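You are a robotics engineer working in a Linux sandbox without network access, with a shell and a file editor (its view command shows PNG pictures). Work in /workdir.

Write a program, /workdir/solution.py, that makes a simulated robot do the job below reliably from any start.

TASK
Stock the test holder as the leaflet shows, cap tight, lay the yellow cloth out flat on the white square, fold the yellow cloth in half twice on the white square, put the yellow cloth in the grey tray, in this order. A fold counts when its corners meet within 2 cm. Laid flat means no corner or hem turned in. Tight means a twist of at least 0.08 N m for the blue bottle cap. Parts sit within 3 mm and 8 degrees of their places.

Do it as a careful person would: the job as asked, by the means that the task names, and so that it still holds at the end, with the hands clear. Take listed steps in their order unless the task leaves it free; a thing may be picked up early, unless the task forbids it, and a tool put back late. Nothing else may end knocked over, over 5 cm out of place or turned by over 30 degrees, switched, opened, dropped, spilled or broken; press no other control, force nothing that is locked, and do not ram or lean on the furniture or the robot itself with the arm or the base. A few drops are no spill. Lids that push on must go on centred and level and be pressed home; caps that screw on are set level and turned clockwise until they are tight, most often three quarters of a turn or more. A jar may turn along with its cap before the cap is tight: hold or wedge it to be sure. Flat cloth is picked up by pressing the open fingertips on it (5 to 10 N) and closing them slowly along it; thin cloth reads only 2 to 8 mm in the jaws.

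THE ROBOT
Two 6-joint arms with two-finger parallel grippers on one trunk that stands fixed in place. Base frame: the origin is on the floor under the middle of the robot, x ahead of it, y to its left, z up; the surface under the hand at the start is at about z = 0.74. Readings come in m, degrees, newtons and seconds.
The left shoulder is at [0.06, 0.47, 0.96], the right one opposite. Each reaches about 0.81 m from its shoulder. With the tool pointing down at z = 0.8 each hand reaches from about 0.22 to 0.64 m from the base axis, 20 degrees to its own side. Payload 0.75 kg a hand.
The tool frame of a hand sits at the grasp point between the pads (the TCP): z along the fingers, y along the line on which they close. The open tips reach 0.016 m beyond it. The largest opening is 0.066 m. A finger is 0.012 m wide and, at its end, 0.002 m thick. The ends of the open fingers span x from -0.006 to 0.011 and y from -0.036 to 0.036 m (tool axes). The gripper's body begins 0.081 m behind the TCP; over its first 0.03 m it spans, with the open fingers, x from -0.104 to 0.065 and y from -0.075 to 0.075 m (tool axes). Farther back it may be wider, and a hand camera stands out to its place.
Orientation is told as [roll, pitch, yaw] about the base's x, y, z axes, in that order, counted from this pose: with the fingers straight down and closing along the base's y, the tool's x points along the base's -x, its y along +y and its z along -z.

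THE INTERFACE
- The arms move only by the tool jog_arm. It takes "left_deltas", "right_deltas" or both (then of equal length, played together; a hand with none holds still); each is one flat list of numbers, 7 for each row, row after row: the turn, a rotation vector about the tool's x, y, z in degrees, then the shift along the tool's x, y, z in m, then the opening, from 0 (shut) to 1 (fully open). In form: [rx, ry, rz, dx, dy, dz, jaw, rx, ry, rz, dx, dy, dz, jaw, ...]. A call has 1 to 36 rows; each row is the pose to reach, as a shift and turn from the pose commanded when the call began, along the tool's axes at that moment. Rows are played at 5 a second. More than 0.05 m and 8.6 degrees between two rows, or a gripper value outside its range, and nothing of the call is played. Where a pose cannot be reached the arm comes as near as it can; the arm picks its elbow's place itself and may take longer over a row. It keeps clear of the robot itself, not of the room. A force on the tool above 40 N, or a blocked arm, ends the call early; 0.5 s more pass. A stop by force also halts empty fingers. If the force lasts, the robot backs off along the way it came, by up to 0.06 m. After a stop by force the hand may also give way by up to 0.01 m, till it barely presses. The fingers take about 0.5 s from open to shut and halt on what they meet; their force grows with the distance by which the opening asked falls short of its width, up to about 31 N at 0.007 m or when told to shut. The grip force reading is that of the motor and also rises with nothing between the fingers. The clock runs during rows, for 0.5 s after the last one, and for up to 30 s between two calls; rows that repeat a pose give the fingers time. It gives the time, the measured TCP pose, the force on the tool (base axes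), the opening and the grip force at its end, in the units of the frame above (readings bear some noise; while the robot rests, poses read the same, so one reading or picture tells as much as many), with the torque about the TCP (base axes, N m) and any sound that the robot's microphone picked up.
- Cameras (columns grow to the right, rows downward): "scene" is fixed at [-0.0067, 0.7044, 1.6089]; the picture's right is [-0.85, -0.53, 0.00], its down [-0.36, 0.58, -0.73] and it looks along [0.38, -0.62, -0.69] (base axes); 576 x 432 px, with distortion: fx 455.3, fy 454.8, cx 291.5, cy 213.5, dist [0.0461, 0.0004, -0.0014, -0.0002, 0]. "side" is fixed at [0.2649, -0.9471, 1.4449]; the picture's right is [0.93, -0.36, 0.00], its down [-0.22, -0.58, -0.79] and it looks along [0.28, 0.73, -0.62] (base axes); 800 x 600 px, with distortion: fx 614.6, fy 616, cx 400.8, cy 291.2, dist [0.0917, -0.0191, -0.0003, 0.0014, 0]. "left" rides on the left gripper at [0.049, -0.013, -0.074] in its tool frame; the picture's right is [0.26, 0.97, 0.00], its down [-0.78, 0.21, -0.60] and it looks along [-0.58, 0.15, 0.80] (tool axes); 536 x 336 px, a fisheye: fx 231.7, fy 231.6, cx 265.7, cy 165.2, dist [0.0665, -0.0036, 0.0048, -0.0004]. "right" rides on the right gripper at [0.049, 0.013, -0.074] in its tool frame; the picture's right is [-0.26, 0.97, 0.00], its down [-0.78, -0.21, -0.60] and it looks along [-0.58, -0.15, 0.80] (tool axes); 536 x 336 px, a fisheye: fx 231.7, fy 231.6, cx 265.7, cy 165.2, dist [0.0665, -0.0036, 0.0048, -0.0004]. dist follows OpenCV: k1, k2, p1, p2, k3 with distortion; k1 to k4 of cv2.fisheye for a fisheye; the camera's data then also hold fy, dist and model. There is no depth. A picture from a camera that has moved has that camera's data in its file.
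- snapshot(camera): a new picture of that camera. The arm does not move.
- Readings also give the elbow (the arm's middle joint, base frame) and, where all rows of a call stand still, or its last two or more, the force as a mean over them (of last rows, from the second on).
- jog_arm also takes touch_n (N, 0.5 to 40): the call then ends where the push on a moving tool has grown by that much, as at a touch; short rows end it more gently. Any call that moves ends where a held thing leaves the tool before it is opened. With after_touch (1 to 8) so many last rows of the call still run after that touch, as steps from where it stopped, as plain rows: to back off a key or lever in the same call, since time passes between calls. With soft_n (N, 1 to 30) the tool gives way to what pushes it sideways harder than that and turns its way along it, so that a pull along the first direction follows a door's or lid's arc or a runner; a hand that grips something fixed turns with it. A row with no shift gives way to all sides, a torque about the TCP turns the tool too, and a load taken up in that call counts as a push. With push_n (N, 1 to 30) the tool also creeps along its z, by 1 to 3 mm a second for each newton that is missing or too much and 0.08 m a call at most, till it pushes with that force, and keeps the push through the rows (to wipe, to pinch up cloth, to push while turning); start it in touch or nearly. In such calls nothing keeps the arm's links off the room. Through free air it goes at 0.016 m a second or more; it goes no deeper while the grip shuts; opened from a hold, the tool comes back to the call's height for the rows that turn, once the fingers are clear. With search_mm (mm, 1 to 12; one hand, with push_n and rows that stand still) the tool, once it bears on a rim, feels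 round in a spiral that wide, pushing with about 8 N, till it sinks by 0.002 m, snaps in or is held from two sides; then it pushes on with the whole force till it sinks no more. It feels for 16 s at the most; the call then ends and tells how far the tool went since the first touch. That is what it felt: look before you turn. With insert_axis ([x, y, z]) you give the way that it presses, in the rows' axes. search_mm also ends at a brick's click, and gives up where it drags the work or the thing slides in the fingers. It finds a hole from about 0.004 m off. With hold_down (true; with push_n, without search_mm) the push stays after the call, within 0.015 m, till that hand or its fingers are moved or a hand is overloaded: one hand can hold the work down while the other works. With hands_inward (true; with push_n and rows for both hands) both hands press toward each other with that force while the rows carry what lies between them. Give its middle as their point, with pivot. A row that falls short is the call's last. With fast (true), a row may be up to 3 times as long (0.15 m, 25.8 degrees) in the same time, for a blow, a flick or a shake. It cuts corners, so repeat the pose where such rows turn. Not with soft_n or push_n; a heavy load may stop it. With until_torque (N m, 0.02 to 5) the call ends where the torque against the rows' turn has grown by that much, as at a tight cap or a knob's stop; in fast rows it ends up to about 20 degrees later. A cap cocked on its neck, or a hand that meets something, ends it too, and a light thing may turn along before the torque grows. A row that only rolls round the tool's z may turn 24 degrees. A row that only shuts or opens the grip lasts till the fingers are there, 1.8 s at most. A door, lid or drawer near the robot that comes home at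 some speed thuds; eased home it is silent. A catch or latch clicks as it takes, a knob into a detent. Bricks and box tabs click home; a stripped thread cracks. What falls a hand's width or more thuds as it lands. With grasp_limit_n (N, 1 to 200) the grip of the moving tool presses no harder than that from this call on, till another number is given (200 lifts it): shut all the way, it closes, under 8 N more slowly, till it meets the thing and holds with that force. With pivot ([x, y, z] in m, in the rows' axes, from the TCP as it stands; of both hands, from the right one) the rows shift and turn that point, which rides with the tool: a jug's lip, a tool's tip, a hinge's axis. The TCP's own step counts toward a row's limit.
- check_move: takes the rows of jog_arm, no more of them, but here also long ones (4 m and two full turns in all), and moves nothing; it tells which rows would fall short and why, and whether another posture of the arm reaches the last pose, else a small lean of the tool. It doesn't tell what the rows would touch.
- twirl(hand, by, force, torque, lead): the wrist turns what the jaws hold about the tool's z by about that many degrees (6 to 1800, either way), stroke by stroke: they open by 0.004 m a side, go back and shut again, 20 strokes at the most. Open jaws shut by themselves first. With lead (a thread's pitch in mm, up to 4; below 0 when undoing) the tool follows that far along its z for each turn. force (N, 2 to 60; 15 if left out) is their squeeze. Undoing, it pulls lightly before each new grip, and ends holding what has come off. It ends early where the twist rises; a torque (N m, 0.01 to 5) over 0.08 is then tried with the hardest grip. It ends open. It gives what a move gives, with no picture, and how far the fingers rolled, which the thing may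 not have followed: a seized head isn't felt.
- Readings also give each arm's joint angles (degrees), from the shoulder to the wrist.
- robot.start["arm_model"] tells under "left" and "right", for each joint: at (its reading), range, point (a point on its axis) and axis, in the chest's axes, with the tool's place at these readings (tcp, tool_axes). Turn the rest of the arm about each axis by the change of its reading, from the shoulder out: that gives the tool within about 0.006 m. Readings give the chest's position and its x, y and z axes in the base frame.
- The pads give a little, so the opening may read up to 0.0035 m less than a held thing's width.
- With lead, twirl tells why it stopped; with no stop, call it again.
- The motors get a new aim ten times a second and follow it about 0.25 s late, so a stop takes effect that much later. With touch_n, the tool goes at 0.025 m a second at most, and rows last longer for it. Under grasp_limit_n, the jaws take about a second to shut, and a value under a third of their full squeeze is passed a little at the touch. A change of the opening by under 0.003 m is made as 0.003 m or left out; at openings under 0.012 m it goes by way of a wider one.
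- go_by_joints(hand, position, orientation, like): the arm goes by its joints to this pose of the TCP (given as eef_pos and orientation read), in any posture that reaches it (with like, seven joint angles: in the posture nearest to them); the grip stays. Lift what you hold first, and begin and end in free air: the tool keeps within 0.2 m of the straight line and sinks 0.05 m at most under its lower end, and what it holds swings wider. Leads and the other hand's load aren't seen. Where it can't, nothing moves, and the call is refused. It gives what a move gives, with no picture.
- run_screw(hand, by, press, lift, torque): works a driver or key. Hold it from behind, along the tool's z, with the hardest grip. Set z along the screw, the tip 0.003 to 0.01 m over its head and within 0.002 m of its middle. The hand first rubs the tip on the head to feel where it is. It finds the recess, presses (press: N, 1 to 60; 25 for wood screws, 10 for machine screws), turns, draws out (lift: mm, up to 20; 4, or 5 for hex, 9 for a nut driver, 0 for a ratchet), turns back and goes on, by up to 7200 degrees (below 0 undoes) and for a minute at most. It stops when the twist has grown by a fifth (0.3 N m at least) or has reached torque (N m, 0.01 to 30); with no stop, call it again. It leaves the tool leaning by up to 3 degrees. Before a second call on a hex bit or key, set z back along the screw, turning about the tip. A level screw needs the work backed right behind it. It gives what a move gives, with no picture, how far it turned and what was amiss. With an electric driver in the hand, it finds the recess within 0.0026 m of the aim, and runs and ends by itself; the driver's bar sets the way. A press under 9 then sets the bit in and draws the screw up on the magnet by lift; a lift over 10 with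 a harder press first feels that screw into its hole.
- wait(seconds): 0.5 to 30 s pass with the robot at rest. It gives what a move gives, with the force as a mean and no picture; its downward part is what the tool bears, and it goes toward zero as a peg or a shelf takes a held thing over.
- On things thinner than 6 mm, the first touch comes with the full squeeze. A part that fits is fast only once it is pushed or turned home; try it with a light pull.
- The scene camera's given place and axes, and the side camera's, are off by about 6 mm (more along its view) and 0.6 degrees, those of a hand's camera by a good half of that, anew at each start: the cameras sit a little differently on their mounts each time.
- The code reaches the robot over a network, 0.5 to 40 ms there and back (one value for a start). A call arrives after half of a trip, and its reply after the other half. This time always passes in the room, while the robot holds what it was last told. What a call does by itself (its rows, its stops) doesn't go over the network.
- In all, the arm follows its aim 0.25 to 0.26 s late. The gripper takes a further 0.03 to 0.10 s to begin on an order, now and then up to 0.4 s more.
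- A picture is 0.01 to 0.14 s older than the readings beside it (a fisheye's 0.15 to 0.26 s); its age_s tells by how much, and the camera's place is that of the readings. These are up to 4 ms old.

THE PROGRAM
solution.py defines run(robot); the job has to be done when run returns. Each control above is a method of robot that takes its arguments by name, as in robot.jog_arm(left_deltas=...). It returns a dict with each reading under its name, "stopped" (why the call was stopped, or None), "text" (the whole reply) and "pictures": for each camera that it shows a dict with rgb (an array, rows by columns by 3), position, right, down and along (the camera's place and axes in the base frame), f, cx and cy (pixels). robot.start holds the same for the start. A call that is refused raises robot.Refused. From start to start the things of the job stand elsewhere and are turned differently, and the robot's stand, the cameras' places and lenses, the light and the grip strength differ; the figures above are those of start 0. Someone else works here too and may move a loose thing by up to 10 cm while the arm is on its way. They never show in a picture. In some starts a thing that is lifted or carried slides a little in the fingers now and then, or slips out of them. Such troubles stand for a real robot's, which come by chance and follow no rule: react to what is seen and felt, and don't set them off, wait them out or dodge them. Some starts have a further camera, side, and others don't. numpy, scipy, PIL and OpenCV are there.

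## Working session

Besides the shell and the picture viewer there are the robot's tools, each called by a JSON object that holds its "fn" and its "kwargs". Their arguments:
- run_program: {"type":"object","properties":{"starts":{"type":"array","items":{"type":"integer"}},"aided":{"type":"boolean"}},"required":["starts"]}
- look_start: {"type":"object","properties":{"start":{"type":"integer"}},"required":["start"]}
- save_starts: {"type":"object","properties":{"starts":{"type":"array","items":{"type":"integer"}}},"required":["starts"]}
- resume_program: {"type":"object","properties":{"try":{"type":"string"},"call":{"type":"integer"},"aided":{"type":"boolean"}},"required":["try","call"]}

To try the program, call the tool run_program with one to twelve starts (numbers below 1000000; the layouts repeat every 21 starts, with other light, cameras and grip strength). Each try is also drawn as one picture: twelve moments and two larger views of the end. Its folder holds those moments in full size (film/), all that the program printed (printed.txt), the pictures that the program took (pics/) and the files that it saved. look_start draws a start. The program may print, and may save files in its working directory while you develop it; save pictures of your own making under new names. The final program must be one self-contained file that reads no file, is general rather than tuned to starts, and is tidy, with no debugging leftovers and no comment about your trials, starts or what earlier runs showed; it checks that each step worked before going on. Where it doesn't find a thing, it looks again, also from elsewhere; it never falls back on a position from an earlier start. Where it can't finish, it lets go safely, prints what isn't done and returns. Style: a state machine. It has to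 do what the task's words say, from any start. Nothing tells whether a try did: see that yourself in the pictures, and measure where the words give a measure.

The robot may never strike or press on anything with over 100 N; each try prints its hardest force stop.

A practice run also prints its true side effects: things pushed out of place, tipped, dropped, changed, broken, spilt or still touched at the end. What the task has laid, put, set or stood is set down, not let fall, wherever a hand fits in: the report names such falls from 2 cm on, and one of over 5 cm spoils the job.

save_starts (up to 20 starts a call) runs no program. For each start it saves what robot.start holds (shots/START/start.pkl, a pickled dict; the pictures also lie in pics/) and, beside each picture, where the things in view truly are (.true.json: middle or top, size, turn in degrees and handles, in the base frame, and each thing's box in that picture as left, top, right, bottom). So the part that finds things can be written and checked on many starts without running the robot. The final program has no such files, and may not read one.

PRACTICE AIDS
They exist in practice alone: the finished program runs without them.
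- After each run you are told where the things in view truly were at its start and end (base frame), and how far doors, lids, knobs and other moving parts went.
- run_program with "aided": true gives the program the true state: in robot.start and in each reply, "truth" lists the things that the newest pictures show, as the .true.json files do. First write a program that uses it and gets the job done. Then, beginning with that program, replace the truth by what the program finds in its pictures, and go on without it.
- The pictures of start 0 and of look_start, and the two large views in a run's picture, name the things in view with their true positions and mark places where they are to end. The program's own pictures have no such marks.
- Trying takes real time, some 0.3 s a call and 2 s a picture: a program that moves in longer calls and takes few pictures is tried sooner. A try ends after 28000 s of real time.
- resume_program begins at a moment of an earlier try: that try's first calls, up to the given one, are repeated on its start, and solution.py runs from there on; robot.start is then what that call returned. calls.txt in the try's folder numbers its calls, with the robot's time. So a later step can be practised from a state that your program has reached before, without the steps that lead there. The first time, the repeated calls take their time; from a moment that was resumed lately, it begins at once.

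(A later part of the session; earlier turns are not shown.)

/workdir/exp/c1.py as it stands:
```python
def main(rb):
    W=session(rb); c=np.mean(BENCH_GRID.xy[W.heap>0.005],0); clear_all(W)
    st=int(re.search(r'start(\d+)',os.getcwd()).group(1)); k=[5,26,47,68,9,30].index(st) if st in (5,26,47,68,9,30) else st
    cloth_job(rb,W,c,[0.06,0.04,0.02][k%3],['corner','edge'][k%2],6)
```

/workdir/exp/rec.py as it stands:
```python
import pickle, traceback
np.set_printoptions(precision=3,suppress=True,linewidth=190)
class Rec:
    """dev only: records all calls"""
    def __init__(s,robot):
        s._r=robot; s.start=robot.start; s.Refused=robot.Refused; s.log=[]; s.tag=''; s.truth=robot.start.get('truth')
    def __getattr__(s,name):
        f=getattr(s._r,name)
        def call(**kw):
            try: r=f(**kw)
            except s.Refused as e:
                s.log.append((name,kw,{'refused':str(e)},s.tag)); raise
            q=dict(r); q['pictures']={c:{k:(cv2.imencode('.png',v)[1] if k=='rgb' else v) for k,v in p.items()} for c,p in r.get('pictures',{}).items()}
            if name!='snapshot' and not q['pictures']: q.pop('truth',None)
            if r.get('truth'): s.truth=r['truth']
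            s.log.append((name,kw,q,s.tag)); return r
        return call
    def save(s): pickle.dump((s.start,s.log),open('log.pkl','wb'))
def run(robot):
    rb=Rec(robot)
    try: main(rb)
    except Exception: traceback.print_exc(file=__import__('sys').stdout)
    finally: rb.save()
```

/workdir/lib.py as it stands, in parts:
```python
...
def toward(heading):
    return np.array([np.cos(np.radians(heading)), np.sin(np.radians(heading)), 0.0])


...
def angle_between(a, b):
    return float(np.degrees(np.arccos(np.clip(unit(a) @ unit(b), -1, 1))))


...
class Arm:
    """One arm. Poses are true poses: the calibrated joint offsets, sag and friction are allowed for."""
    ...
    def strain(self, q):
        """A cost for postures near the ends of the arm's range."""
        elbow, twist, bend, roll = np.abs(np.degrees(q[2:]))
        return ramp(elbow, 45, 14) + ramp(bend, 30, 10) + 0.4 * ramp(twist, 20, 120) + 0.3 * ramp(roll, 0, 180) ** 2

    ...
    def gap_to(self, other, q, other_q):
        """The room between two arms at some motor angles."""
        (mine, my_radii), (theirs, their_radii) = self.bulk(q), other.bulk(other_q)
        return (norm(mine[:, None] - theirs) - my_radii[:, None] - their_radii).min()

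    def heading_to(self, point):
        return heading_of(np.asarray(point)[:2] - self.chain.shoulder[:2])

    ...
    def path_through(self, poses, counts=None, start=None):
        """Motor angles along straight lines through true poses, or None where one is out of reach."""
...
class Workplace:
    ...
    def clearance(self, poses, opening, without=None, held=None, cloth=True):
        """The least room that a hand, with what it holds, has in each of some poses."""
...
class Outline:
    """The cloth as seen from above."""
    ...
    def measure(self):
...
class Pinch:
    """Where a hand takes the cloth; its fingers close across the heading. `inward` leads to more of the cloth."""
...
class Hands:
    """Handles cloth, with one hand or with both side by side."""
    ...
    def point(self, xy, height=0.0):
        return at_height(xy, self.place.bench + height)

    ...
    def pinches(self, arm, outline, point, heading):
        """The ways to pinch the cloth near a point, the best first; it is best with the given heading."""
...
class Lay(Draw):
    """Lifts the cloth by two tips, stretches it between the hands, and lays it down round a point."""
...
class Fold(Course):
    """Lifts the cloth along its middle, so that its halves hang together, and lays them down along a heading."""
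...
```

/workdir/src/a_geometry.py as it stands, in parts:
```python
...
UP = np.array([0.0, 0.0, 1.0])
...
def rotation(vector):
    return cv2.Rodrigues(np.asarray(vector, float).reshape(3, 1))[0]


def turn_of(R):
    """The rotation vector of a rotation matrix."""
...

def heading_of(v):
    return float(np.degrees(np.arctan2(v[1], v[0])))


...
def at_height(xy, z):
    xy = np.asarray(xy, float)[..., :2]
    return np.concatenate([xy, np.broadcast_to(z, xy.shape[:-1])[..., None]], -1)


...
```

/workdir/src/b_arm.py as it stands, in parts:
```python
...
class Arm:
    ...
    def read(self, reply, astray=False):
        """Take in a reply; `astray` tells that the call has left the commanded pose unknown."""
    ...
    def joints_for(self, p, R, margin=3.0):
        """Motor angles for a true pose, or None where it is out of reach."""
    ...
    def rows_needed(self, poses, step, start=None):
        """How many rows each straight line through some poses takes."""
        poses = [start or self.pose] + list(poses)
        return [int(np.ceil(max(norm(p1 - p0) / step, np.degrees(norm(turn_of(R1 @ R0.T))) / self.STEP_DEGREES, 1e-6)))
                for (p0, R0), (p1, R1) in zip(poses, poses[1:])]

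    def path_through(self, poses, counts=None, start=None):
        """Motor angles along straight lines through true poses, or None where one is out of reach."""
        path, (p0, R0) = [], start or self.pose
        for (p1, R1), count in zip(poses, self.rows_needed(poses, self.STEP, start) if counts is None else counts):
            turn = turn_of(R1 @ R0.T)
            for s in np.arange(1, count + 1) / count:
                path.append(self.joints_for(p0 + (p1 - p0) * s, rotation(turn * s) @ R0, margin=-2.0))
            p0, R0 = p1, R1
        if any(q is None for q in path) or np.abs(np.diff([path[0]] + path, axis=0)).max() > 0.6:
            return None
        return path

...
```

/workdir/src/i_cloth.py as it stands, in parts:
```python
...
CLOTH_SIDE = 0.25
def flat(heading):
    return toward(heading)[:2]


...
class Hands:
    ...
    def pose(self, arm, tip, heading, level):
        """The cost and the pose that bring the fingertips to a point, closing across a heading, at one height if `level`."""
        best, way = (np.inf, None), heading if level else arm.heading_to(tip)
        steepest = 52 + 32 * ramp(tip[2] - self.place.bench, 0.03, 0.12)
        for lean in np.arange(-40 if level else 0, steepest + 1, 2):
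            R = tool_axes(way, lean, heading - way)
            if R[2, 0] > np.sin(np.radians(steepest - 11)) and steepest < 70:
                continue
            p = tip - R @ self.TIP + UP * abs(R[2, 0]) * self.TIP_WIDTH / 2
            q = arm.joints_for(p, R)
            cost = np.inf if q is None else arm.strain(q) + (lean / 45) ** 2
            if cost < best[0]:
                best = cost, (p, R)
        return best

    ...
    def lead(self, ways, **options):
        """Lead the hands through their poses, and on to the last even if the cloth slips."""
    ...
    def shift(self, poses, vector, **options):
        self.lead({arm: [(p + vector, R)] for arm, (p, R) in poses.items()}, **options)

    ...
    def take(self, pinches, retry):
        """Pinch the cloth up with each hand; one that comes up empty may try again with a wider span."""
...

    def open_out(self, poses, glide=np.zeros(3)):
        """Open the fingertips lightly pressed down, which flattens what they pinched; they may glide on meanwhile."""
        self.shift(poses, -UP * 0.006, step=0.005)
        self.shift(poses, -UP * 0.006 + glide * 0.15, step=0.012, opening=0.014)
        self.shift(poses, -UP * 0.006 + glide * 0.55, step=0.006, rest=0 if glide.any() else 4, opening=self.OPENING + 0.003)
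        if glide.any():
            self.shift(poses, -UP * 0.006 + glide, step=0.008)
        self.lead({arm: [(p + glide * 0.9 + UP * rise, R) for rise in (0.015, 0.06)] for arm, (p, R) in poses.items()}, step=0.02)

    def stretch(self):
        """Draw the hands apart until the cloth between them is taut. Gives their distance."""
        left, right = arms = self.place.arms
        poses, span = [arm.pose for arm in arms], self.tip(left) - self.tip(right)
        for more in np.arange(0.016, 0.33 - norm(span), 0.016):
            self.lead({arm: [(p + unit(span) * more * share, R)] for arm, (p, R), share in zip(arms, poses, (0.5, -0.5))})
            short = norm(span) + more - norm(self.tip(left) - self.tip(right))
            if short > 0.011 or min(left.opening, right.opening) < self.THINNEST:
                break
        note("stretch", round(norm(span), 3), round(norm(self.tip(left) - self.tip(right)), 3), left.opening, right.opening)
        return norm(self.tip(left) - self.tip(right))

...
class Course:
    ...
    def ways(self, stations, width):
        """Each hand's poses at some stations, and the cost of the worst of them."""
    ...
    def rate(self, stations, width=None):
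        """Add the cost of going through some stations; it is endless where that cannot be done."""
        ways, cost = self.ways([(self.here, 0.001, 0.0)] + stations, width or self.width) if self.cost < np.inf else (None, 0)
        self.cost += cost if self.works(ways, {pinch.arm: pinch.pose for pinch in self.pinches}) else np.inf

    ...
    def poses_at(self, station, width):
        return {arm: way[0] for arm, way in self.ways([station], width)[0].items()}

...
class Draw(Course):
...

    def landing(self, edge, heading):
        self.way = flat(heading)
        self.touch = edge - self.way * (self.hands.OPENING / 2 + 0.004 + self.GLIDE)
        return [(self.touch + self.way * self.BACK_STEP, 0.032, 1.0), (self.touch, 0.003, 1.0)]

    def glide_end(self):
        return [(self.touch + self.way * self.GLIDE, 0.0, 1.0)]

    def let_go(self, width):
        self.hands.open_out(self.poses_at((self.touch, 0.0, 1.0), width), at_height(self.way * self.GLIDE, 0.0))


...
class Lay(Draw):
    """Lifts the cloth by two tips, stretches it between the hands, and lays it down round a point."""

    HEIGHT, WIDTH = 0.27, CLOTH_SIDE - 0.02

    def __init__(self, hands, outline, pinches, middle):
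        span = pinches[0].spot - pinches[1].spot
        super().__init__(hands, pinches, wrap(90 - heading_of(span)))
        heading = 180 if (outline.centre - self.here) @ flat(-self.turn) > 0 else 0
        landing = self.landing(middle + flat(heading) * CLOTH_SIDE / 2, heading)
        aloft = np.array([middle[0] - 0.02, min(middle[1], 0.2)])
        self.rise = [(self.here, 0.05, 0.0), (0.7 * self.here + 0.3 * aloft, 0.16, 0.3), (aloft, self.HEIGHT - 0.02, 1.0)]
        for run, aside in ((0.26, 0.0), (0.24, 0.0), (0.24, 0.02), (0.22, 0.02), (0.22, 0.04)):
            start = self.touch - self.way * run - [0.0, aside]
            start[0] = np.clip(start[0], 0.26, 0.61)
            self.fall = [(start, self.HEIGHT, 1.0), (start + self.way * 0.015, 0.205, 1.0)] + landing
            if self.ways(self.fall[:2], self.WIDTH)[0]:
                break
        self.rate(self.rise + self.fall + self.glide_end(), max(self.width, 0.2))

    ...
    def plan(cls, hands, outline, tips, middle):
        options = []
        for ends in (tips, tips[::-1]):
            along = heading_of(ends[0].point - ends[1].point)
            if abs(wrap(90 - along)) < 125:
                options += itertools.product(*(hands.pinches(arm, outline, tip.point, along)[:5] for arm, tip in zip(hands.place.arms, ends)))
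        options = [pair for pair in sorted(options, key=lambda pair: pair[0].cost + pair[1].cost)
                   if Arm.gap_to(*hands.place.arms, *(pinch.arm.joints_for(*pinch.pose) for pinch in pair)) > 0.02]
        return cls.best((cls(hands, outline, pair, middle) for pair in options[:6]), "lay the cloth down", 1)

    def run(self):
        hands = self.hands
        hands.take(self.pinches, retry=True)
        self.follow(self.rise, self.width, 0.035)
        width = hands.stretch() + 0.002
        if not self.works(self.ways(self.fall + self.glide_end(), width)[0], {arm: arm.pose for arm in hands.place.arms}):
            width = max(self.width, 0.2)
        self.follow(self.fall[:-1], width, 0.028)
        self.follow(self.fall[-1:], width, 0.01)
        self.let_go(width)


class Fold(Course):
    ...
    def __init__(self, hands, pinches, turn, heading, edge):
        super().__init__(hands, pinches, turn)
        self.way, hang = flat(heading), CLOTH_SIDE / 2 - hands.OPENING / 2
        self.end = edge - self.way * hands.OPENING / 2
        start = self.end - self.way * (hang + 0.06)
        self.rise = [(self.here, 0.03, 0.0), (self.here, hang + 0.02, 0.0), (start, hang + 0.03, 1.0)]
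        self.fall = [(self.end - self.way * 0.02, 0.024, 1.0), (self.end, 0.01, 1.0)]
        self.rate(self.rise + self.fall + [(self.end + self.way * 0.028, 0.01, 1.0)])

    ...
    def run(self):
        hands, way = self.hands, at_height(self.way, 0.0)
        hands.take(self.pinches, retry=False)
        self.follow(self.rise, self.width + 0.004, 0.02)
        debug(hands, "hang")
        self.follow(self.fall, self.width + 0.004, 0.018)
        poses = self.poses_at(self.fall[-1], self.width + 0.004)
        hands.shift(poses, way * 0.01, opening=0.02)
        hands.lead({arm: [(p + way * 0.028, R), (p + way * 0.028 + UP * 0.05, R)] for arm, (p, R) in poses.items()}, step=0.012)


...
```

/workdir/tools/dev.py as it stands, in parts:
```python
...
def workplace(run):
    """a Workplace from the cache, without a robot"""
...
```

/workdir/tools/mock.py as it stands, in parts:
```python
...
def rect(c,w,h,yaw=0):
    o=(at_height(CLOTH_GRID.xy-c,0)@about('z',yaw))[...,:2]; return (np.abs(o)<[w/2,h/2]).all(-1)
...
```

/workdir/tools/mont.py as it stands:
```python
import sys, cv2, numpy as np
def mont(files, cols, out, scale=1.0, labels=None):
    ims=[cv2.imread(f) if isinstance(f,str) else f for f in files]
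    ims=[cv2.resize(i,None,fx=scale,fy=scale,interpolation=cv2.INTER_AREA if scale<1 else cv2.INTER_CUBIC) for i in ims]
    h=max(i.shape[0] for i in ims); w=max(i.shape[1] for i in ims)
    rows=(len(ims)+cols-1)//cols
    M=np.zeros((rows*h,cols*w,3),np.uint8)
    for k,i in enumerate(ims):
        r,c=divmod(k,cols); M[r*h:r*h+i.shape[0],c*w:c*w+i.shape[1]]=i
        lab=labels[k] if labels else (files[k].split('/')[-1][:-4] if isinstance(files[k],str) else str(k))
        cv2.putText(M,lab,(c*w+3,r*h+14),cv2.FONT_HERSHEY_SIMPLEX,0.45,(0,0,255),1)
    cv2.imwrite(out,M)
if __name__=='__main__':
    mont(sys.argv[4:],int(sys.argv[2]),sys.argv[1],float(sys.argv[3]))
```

```bash
cd /workdir && python3 - <<'E'
p='src/i_cloth.py'; s=open(p).read()
a=s.index("    def open_out(self"); b=s.index("    def stretch(self")
s=s[:a]+'''    def open_out(self, poses, ends=None):
        """Open the fingertips lightly pressed down, which flattens what they pinched; they may glide on meanwhile."""
        def at(share, *heights):
            return {arm: [(p + UP * height, R) for height in heights for p, R in [between(pose, (ends or poses)[arm], share)]]
                    for arm, pose in poses.items()}

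        self.lead(at(0.0, -0.006), step=0.005)
        self.lead(at(0.15, -0.006), step=0.012, opening=0.014)
        self.lead(at(0.55, -0.006), step=0.006, rest=0 if ends else 4, opening=self.OPENING + 0.003)
        if ends:
            self.lead(at(1.0, -0.006), step=0.008)
        self.lead(at(0.9, 0.015, 0.06), step=0.02)

'''+s[b:]
s=s.replace("self.hands.open_out(self.poses_at((self.touch, 0.0, 1.0), width), at_height(self.way * self.GLIDE, 0.0))","self.hands.open_out(self.poses_at((self.touch, 0.0, 1.0), width), self.poses_at(*self.glide_end(), width))")
s=s.replace('''        poses = self.poses_at(self.fall[-1], self.width + 0.004)
        hands.shift(poses, way * 0.01, opening=0.02)
        hands.lead({arm: [(p + way * 0.028, R), (p + way * 0.028 + UP * 0.05, R)] for arm, (p, R) in poses.items()}, step=0.012)
''','''        hands.lead(self.ways(self.leave[:1], self.width + 0.004)[0], opening=0.02)
        hands.lead(self.ways(self.leave[1:], self.width + 0.004)[0], step=0.012)
''').replace("hands, way = self.hands, at_height(self.way, 0.0)\n        hands.take(self.pinches, retry=False)","hands = self.hands\n        hands.take(self.pinches, retry=False)")
s=s.replace("        self.rate(self.rise + self.fall + [(self.end + self.way * 0.028, 0.01, 1.0)])","        self.leave = [(self.end + self.way * ahead, height, 1.0) for ahead, height in ((0.01, 0.01), (0.028, 0.01), (0.028, 0.06))]\n        self.rate(self.rise + self.fall + self.leave)")
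open(p,'w').write(s)
p='src/a_geometry.py'; s=open(p).read()
s=s.replace('''def heading_of(v):''','''def between(first, second, share):
    """The pose some share of the way from one pose to another."""
    (p0, R0), (p1, R1) = first, second
    return p0 + (p1 - p0) * share, rotation(turn_of(R1 @ R0.T) * share) @ R0


def heading_of(v):''')
open(p,'w').write(s)
p='src/b_arm.py'; s=open(p).read()
old=s[s.index("        path, (p0, R0) = [], start or self.pose"):s.index("        if any(q is None for q in path) or")]
s=s.replace(old,'''        counts = self.rows_needed(poses, self.STEP, start) if counts is None else counts
        path = [self.joints_for(*between(first, second, (k + 1) / count), margin=-2.0)
                for first, second, count in zip([start or self.pose] + list(poses), poses, counts) for k in range(count)]
''')
open(p,'w').write(s)
E
python3 tools/build.py exp/rec.py exp/ses.py exp/cl0.py exp/c1.py && python3 tools/mock.py 47 "shots('025_start9')[:3]+[rect([0.435,0.09],.254,.254),rect([0.375,0.09],.128,.254),rect([0.375,0.03],.128,.128),rect([0.355,-0.458],.128,.128)]" | cut -c1-200 | grep -v "took\|true\|hang\|no lay"; python3 tools/mock.py 7 "[rect([0.435,0.04],.2,.254),rect([0.435,0.04],.23,.254),rect([0.415,0.27],.254,.254),rect([0.355,0.27],.128,.254),rect([0.355,0.21],.128,.128),rect([0.355,-0.24],.128,.128)]" | cut -c1-200 | grep -v "took\|true\|hang"
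```

```text
start 47 bench 0.7378 [('bottle', [0.639, -0.378, 0.774]), ('cell', [0.518, -0.211, 0.762]), ('cell', [0.659, -0.325, 0.762]), ('cap', [0.663, -0.199, 0.745]), ('cell', [0.542, -0.359, 0.763]), ('loup
aim [0.439 0.088] home [0.439 0.038] 0.02 corner
13 10.0 area 0.27 True [ 0.419 -0.231] 36 [ 46. 122. 151.] [137. 160. 117.] gaps [47. 17. 13. 66.] 
   Tow 1.0 [('r', array([ 0.364, -0.182]), -15)] turn 14 way [0.116 0.993]
37 43.4 area 0.5 True [ 0.403 -0.081] -29 [116. 162. 152.] [225. 192. 163.] gaps [ 47.   3. 109.   4.] 
   hem cost 5.2
   Lay 2.7 [('l', array([0.406, 0.056]), -21), ('r', array([ 0.464, -0.104]), -66)] turn -20 way [1. 0.]
     stretch 0.169 0.337 0.002 0.002
73 94.8 area 0.61 True [0.415 0.021] -4 [185. 172. 145.] [192. 216. 243.] gaps [39. 11. 11.  4.] 
   hem cost 1.6
   Lay 1.4 [('l', array([0.354, 0.118]), 94), ('r', array([ 0.374, -0.082]), -86)] turn -6 way [-1.  0.]
     stretch 0.202 0.321 0.002 0.002
106 148.3 area 1.0 True [0.433 0.089] 0 [253. 253. 253.] [249. 248. 249.] gaps [2. 2. 0. 0.] 
   Fold 0.5 [('l', array([0.433, 0.2  ]), -90), ('r', array([ 0.433, -0.021]), -90)] turn 0 way [-1.  0.]
129 183.9 area 0.5 True [0.374 0.09 ] 0 [128. 128. 128.] [248. 248. 248.] gaps [0. 0. 0. 0.] 
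   Fold 0.1 [('l', array([0.33, 0.09]), 0)] turn 0 way [ 0. -1.]
152 215.7 area 0.25 True [0.374 0.029] 0 [127. 127. 127.] [125. 125. 125.] gaps [0. 2. 2. 2.] 
   Stow 0.1 [('r', array([ 0.339, -0.005]), 45)] turn -3 way 
171 218.2 area 0.26 True [ 0.354 -0.461] 0 [127. 127. 127.] [129. 129. 129.] gaps [0. 0. 2. 0.] 

min gap 0.01906110577464932
start 7 bench 0.7423 [('cell', [0.616, -0.233, 0.766]), ('cap', [0.706, 0.201, 0.75]), ('bottle', [0.534, 0.044, 0.779]), ('cell', [0.492, -0.155, 0.766]), ('cell', [0.562, -0.135, 0.766]), ('loupe', 
aim [0.413 0.267] home [0.433 0.04 ] 0.04 edge
13 10.0 area 0.78 True [0.434 0.04 ] 0 [199. 199. 199.] [247. 247. 249.] gaps [2. 2. 0. 0.] 
   no lay 0.4 [0.531 0.162] [ 0.53  -0.084] [0.413 0.267]
   hem cost 0.4
   Lay 0.3 [('l', array([0.5  , 0.154]), 90), ('r', array([ 0.5  , -0.074]), 90)] turn 0 way [1. 0.]
     stretch 0.227 0.331 0.002 0.002
45 56.6 area 0.9 True [0.433 0.04 ] 0 [230. 230. 230.] [248. 248. 248.] gaps [0. 0. 0. 0.] 
   no lay 0.4 [ 0.32  -0.082] [0.32  0.162] [0.413 0.267]
   hem cost 0.4
   Lay 0.9 [('l', array([0.35 , 0.154]), 90), ('r', array([ 0.35 , -0.074]), 90)] turn 0 way [-1.  0.]
     stretch 0.23 0.334 0.002 0.002
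77 102.0 area 1.0 True [0.413 0.268] 0 [253. 253. 253.] [250. 249. 249.] gaps [0. 2. 0. 0.] 
   Fold 4.6 [('l', array([0.413, 0.378]), -90), ('r', array([0.413, 0.157]), 74)] turn 0 way [-1.  0.]
101 132.7 area 0.5 True [0.354 0.27 ] 0 [128. 128. 128.] [249. 247. 247.] gaps [2. 2. 0. 0.] 
   Fold 0.0 [('l', array([0.33, 0.27]), 0)] turn 0 way [ 0. -1.]
124 166.1 area 0.25 True [0.354 0.209] 0 [128. 128. 128.] [125. 125. 125.] gaps [2. 0. 2. 2.] 
   Stow 1.6 [('r', array([0.354, 0.159]), 90)] turn 0 way 
149 200.3 area 0.25 True [ 0.354 -0.24 ] 0 [128. 128. 128.] [124. 124. 124.] gaps [0. 0. 0. 0.] 

min gap 0.02267330586634668
```

```bash
cd /workdir && cat > /tmp/t.py <<'E'
import sys; sys.path.insert(0,'/workdir/tools')
from dev import *
W=workplace(7); W.loose=[]; W.heap*=0; H=Hands(W); L,R=W.arms
for x,z,lev in ((0.315,0,1),(0.368,0.032,1),(0.38,0,1),(0.413,0,1),(0.413,0.12,0),(0.48,0.132,0),(0.56,0.205,0),(0.585,0.205,0),(0.6,0.27,0)):
    out=[]
    for head in (90,-90,80,74):
        ok=[y for y in np.arange(0.0,0.24,0.004) if H.pose(R,H.point([x,y],z),head,lev)[1]]
        out.append(round(max(ok),3) if ok else None)
    print(x,z,np.array(out,float)*1e3)
E
python3 /tmp/t.py
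```

```text
0.315 0 [200. 188. 212. 212.]
0.368 0.032 [184. 172. 200. 204.]
0.38 0 [160. 148. 176. 184.]
0.413 0 [136. 124. 156. 164.]
0.413 0.12 [232. 232. 232. 232.]
0.48 0.132 [196. 200. 196. 196.]
0.56 0.205 [164. 160. 164. 164.]
0.585 0.205 [140. 140. 140. 140.]
0.6 0.27 [128. 136. 128. 132.]
```

```bash
cd /workdir && cat > /tmp/t.py <<'E'
import sys; sys.path.insert(0,'/workdir/tools')
from dev import *
import mock,lib
W=workplace(7); W.loose=[]; W.heap*=0; H=Hands(W); L,R=W.arms
def outl(m):
    O=Outline.__new__(Outline); O.mask=m; O.measure(); return O
O=outl(mock.rect([0.435,0.04],0.23,0.254)); aim=np.array([0.413,0.267])
tips=sorted(O.tips,key=lambda t:t.point[0])[:2]; tips.sort(key=lambda t:-t.point[1])
for pl in H.pinches(L,O,tips[0].point,90)[:2]:
  for pr in H.pinches(R,O,tips[1].point,90)[:2]:
    C=Lay(H,O,(pl,pr),aim); st=[(C.here,0.001,0)]+C.rise+C.fall+C.glide_end()
    print(pl.heading,pr.heading,C.cost,C.fall[0][0],[C.ways([s],0.23)[0] is not None for s in st])
    w=C.ways(st,0.23)[0]
    if w:
        for a in w: print('  ',a.hand,(W.clearance(w[a],0.046,cloth=False)*1e3).round(), [a.path_through([q],None,p) is not None for p,q in zip(w[a],w[a][1:])])
E
python3 /tmp/t.py
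```

```text
270 90 inf [0.6  0.23] [True, True, True, True, True, True, True, True, True]
   left [79. 92. 92. 92. 92. 92. 92. 82. 80.] [True, True, True, True, True, True, True, True]
   right [58. 71. 92. 92. 92. 92. 57. 21. 38.] [True, True, True, True, True, True, True, True]
270 270 4.627722425612646 [0.6  0.25] [True, True, True, True, True, True, True, True, True]
   left [79. 92. 92. 92. 92. 92. 92. 82. 80.] [True, True, True, True, True, True, True, True]
   right [48. 66. 92. 92. 92. 92. 53. 13. 42.] [True, True, True, True, True, True, True, True]
90 90 inf [0.6  0.23] [True, True, True, True, True, True, True, True, True]
   left [ 82.  92.  92.  92.  92.  92. -30. -55. -36.] [True, True, True, True, True, True, True, True]
   right [58. 71. 92. 92. 92. 92. 57. 21. 38.] [True, True, True, True, True, True, True, True]
90 270 inf [0.6  0.25] [True, True, True, True, True, True, True, True, True]
   left [ 82.  92.  92.  92.  92.  92. -30. -55. -36.] [True, True, True, True, True, True, True, True]
   right [48. 66. 92. 92. 92. 92. 53. 13. 42.] [True, True, True, True, True, True, True, True]
```

```bash
cd /workdir && cat >> /tmp/t.py <<'E'
print('plan'); 
for pl,pr in itertools.product(H.pinches(L,O,tips[0].point,90)[:5],H.pinches(R,O,tips[1].point,90)[:5]): 
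    C=Lay(H,O,(pl,pr),aim); st=[(C.here,0.001,0)]+C.rise+C.fall+C.glide_end(); w=C.ways(st,0.23)[0]
    print(pl.heading,pr.heading,round(pl.cost+pr.cost,2),C.cost, w and [round(Arm.gap_to(L,R,L.joints_for(*a),R.joints_for(*b))*1e3) for a,b in zip(w[L],w[R])])
E
python3 /tmp/t.py | tail -26 | sort -k3 -n | head -14
```

```text
270 90 -0.17 inf [-14, -14, -14, 56, 126, 115, 73, 83, 34]
90 90 -0.01 inf [41, 34, 34, 106, 164, 157, 137, 143, 97]
plan
270 270 0.01 4.627722425612646 [37, 34, 34, 83, 138, 131, 96, 103, 62]
90 270 0.16 inf [89, 78, 78, 128, 167, 162, 153, 157, 115]
270 68 0.85 inf [-1, -1, -1, 58, 136, 129, 63, 68, 25]
292 90 0.85 inf [-1, -1, -1, 74, 145, 136, 83, 93, 55]
248 90 0.88 inf [-4, -1, -1, 57, 121, 107, 79, 89, 41]
270 112 0.88 inf None
68 90 0.97 inf [44, 39, 39, 106, 166, 153, 137, 150, 135]
270 292 0.98 inf None
90 68 1.01 inf [51, 45, 45, 111, 165, 160, 127, 128, 89]
292 270 1.02 inf [48, 45, 45, 98, 147, 140, 105, 113, 84]
90 112 1.04 inf None
```

```bash
cd /workdir && python3 - <<'E'
p='src/i_cloth.py'; s=open(p).read()
s=s.replace("cost = np.inf if q is None else arm.strain(q) + (lean / 45) ** 2","cost = np.inf if q is None else arm.strain(q) + (lean / 45) ** 2 + 0.2 - 0.9 * R[:, 2] @ toward(arm.heading_to(tip))")
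s=s.replace('''    def landing(self, edge, heading):
        self.way = flat(heading)
        self.touch = edge - self.way * (self.hands.OPENING / 2 + 0.004 + self.GLIDE)
        return [(self.touch + self.way * self.BACK_STEP, 0.032, 1.0), (self.touch, 0.003, 1.0)]

    def glide_end(self):
        return [(self.touch + self.way * self.GLIDE, 0.0, 1.0)]
''','''    def landing(self, edge, heading, aside=0.0):
        self.way = flat(heading)
        self.end = edge - self.way * (self.hands.OPENING / 2 + 0.004)
        self.touch = self.end - self.way * self.GLIDE - [0.0, aside]
        return [(self.touch + self.way * self.BACK_STEP, 0.032, 1.0), (self.touch, 0.003, 1.0)]

    def glide_end(self):
        return [(self.end, 0.0, 1.0)]
''')
s=s.replace('''        landing = self.landing(middle + flat(heading) * CLOTH_SIDE / 2, heading)
        aloft''','''        aloft''')
s=s.replace('''        for run, aside in ((0.26, 0.0), (0.24, 0.0), (0.24, 0.02), (0.22, 0.02), (0.22, 0.04)):
            start = self.touch - self.way * run - [0.0, aside]
            start[0] = np.clip(start[0], 0.26, 0.61)
''','''        for run, aside in ((0.26, 0.0), (0.24, 0.0), (0.23, 0.005), (0.22, 0.01), (0.21, 0.015)):
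            landing = self.landing(middle + flat(heading) * CLOTH_SIDE / 2, heading, aside)
            start = self.touch - self.way * run - [0.0, 2 * aside]
            start[0] = np.clip(start[0], 0.26, 0.61)
''').replace("if self.ways(self.fall[:2], self.WIDTH)[0]:","if self.ways(self.fall + [(self.touch + [0.0, 0.003], 0.0, 1.0)], max(self.width, 0.2))[0]:").replace("HEIGHT, WIDTH = 0.27, CLOTH_SIDE - 0.02","HEIGHT = 0.27").replace("options[:6]","options[:10]")
open(p,'w').write(s)
E
python3 tools/build.py exp/rec.py exp/ses.py exp/cl0.py exp/c1.py;  time python3 tools/mock.py 7 "[rect([0.435,0.04],.2,.254),rect([0.435,0.04],.23,.254),rect([0.415,0.27],.254,.254),rect([0.355,0.27],.128,.254),rect([0.355,0.21],.128,.128),rect([0.355,-0.24],.128,.128)]" | cut -c1-200 | grep -v "took\|true\|hang";python3 tools/mock.py 30 "shots('025_start9')[:3]+[rect([0.435,0.09],.254,.254),rect([0.375,0.09],.128,.254),rect([0.375,0.03],.128,.128),rect([0.355,-0.428],.128,.128)]" | cut -c1-200 | grep -v "took\|true\|hang\|no lay"
```

```text
start 7 bench 0.7423 [('cell', [0.616, -0.233, 0.766]), ('cap', [0.706, 0.201, 0.75]), ('bottle', [0.534, 0.044, 0.779]), ('cell', [0.492, -0.155, 0.766]), ('cell', [0.562, -0.135, 0.766]), ('loupe', 
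aim [0.413 0.267] home [0.433 0.04 ] 0.04 edge
13 10.0 area 0.78 True [0.434 0.04 ] 0 [199. 199. 199.] [247. 247. 249.] gaps [2. 2. 0. 0.] 
   no lay 0.4 [0.531 0.162] [ 0.53  -0.084] [0.413 0.267]
   hem cost 0.4
   Lay 0.5 [('l', array([0.5  , 0.154]), -90), ('r', array([ 0.5  , -0.074]), 90)] turn 0 way [1. 0.]
     stretch 0.225 0.328 0.002 0.002
45 50.6 area 0.9 True [0.433 0.04 ] 0 [230. 230. 230.] [248. 248. 248.] gaps [0. 0. 0. 0.] 
   hem cost 0.4
   Lay 3.6 [('l', array([0.35 , 0.154]), -90), ('r', array([ 0.35 , -0.074]), 90)] turn 0 way [-1.  0.]
     stretch 0.227 0.328 0.002 0.002
77 90.4 area 0.99 True [0.413 0.27 ] 0 [254. 254. 254.] [248. 248. 248.] gaps [0. 0. 2. 0.] 
   Fold 4.7 [('l', array([0.413, 0.381]), -98), ('r', array([0.413, 0.159]), 74)] turn 0 way [-1.  0.]
101 120.3 area 0.5 True [0.354 0.27 ] 0 [128. 128. 128.] [247. 247. 247.] gaps [2. 2. 0. 0.] 
   Fold 0.4 [('l', array([0.33, 0.27]), 0)] turn 0 way [ 0. -1.]
124 153.7 area 0.25 True [0.354 0.209] 0 [128. 128. 128.] [125. 125. 125.] gaps [2. 0. 2. 2.] 
   Stow 1.0 [('r', array([0.354, 0.159]), 90)] turn 0 way 
149 187.9 area 0.25 True [ 0.354 -0.24 ] 0 [128. 128. 128.] [124. 124. 124.] gaps [0. 0. 0. 0.] 

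min gap 0.02222316358203541
start 30 bench 0.7379 [('bottle', [0.561, -0.22, 0.774]), ('cell', [0.583, -0.317, 0.762]), ('cell', [0.669, -0.164, 0.761]), ('cap', [0.674, -0.451, 0.745]), ('cell', [0.541, -0.128, 0.762]), ('loupe
aim [0.437 0.092] home [0.437 0.04 ] 0.02 edge
13 10.0 area 0.27 True [ 0.419 -0.232] 38 [ 48. 120. 154.] [138. 161. 118.] gaps [49. 19. 11. 66.] 
   Tow 0.6 [('r', array([ 0.372, -0.18 ]), 64)] turn -45 way [0.078 0.997]
37 40.6 area 0.5 True [ 0.403 -0.081] -29 [115. 162. 151.] [226. 193. 163.] gaps [ 47.   6. 110.   5.] 
   hem cost 3.2
   Lay 3.1 [('l', array([ 0.464, -0.104]), -69), ('r', array([ 0.414, -0.198]), -114)] turn 28 way [1. 0.]
     stretch 0.107 0.325 0.002 0.002
77 96.8 area 0.61 True [0.415 0.021] -4 [186. 172. 146.] [194. 217. 241.] gaps [38. 11. 11.  5.] 
   hem cost 1.6
   Lay 1.1 [('l', array([0.354, 0.118]), -86), ('r', array([ 0.374, -0.082]), -86)] turn -6 way [-1.  0.]
     stretch 0.202 0.322 0.002 0.002
110 144.7 area 1.0 True [0.433 0.089] 0 [253. 253. 253.] [247. 249. 247.] gaps [2. 2. 0. 0.] 
Traceback (most recent call last):
  File "solution.py", line 2158, in run
    try: main(rb)
         ~~~~^^^^
  File "solution.py", line 2253, in main
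    cloth_job(rb,W,c,[0.06,0.04,0.02][k%3],['corner','edge'][k%2],6)
    ~~~~~~~~~^^^^^^^^^^^^^^^^^^^^^^^^^^^^^^^^^^^^^^^^^^^^^^^^^^^^^^^
  File "solution.py", line 2247, in cloth_job
    try: mark(H,plan()).run(); break
                ~~~~^^
  File "solution.py", line 2245, in <lambda>
    for plan,nxt in ((lambda:Fold.first(H,O,aim),aim-[0.06,0]),(lambda:Fold.second(H,O,aim,inset),aim-0.06),(lambda:Stow.plan(H,O,mode),W.tray.origin[:2])):
                             ~~~~~~~~~~^^^^^^^^^
  File "solution.py", line 2076, in first
    return cls.best((cls(hands, pair, -along, 180, edge) for pair in pairs[:12]), "fold the cloth", 2)
           ~~~~~~~~^^^^^^^^^^^^^^^^^^^^^^^^^^^^^^^^^^^^^^^^^^^^^^^^^^^^^^^^^^^^^^^^^^^^^^^^^^^^^^^^^^^
  File "solution.py", line 1956, in best
    raise Failed(f"the hands find no way to {what}")
sol.Failed: the hands find no way to fold the cloth

min gap 0.00443081326782481
real	0m15.071s
user	0m14.996s
sys	0m0.263s
```

```bash
cd /workdir && cat > /tmp/t.py <<'E'
import sys; sys.path.insert(0,'/workdir/tools')
from dev import *
import mock,lib
W=workplace(30); W.loose=[]; W.heap*=0; H=Hands(W); L,R=W.arms
def outl(m):
    O=Outline.__new__(Outline); O.mask=m; O.measure(); return O
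O=outl(mock.rect([0.433,0.089],0.254,0.248)); aim=np.array([0.437,0.092])
for hl,hr in itertools.product((90,-90),(90,-90)):
    pl=Pinch(H,L,np.array([0.433,0.2]),hl,flat(-90)); pr=Pinch(H,R,np.array([0.433,-0.022]),hr,flat(90))
    C=Fold(H,(pl,pr),0,180,aim-[0.12,0]); st=[(C.here,0.001,0)]+C.rise+C.fall+C.leave; w=C.ways(st,C.width)[0]
    print(hl,hr,pl.cost,pr.cost,C.cost, w and [round(Arm.gap_to(L,R,L.joints_for(*a),R.joints_for(*b))*1e3) for a,b in zip(w[L],w[R])])
    if w:
        for a in w: print('  ',a.hand,(W.clearance(w[a],0.046,cloth=False)*1e3).round(), [int(a.path_through([q],None,p) is not None) for p,q in zip(w[a],w[a][1:])],[round(angle_between(q[1][:,2],-UP)) for q in w[a]])
E
python3 /tmp/t.py
```

```text
90 90 inf 0.1470732907543906 inf [76, 76, 72, 71, 76, 76, 72, 69, 72]
   left [-78. -49.  40.  52. -55. -69. -23.  55.  92.] [1, 1, 1, 1, 1, 1, 1, 1] [12, 12, 16, 16, 12, 12, 10, 8, 10]
   right [65. 92. 92. 92. 88. 74. 74. 74. 92.] [1, 1, 1, 1, 1, 1, 1, 1] [12, 12, 16, 18, 12, 12, 12, 12, 16]
90 -90 inf 0.2880375274364023 inf [118, 118, 109, 108, 121, 121, 118, 118, 109]
   left [-78. -49.  40.  52. -55. -69. -23.  55.  92.] [1, 1, 1, 1, 1, 1, 1, 1] [12, 12, 16, 16, 12, 12, 10, 8, 10]
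   right [78. 92. 92. 92. 92. 82. 82. 77. 92.] [1, 1, 1, 1, 1, 1, 1, 1] [14, 14, 16, 18, 16, 16, 16, 18, 16]
-90 90 inf 0.1470732907543906 inf [23, 23, 27, 25, 23, 23, 23, 23, 29]
   left [-22.   7.  92.  92.  29.  15.  15.  31.  92.] [1, 1, 1, 1, 1, 1, 1, 1] [8, 8, 16, 16, 8, 8, 8, 8, 12]
   right [65. 92. 92. 92. 88. 74. 74. 74. 92.] [1, 1, 1, 1, 1, 1, 1, 1] [12, 12, 16, 18, 12, 12, 12, 12, 16]
-90 -90 inf 0.2880375274364023 inf [69, 69, 70, 68, 73, 73, 73, 77, 71]
   left [-22.   7.  92.  92.  29.  15.  15.  31.  92.] [1, 1, 1, 1, 1, 1, 1, 1] [8, 8, 16, 16, 8, 8, 8, 8, 12]
   right [78. 92. 92. 92. 92. 82. 82. 77. 92.] [1, 1, 1, 1, 1, 1, 1, 1] [14, 14, 16, 18, 16, 16, 16, 18, 16]
```

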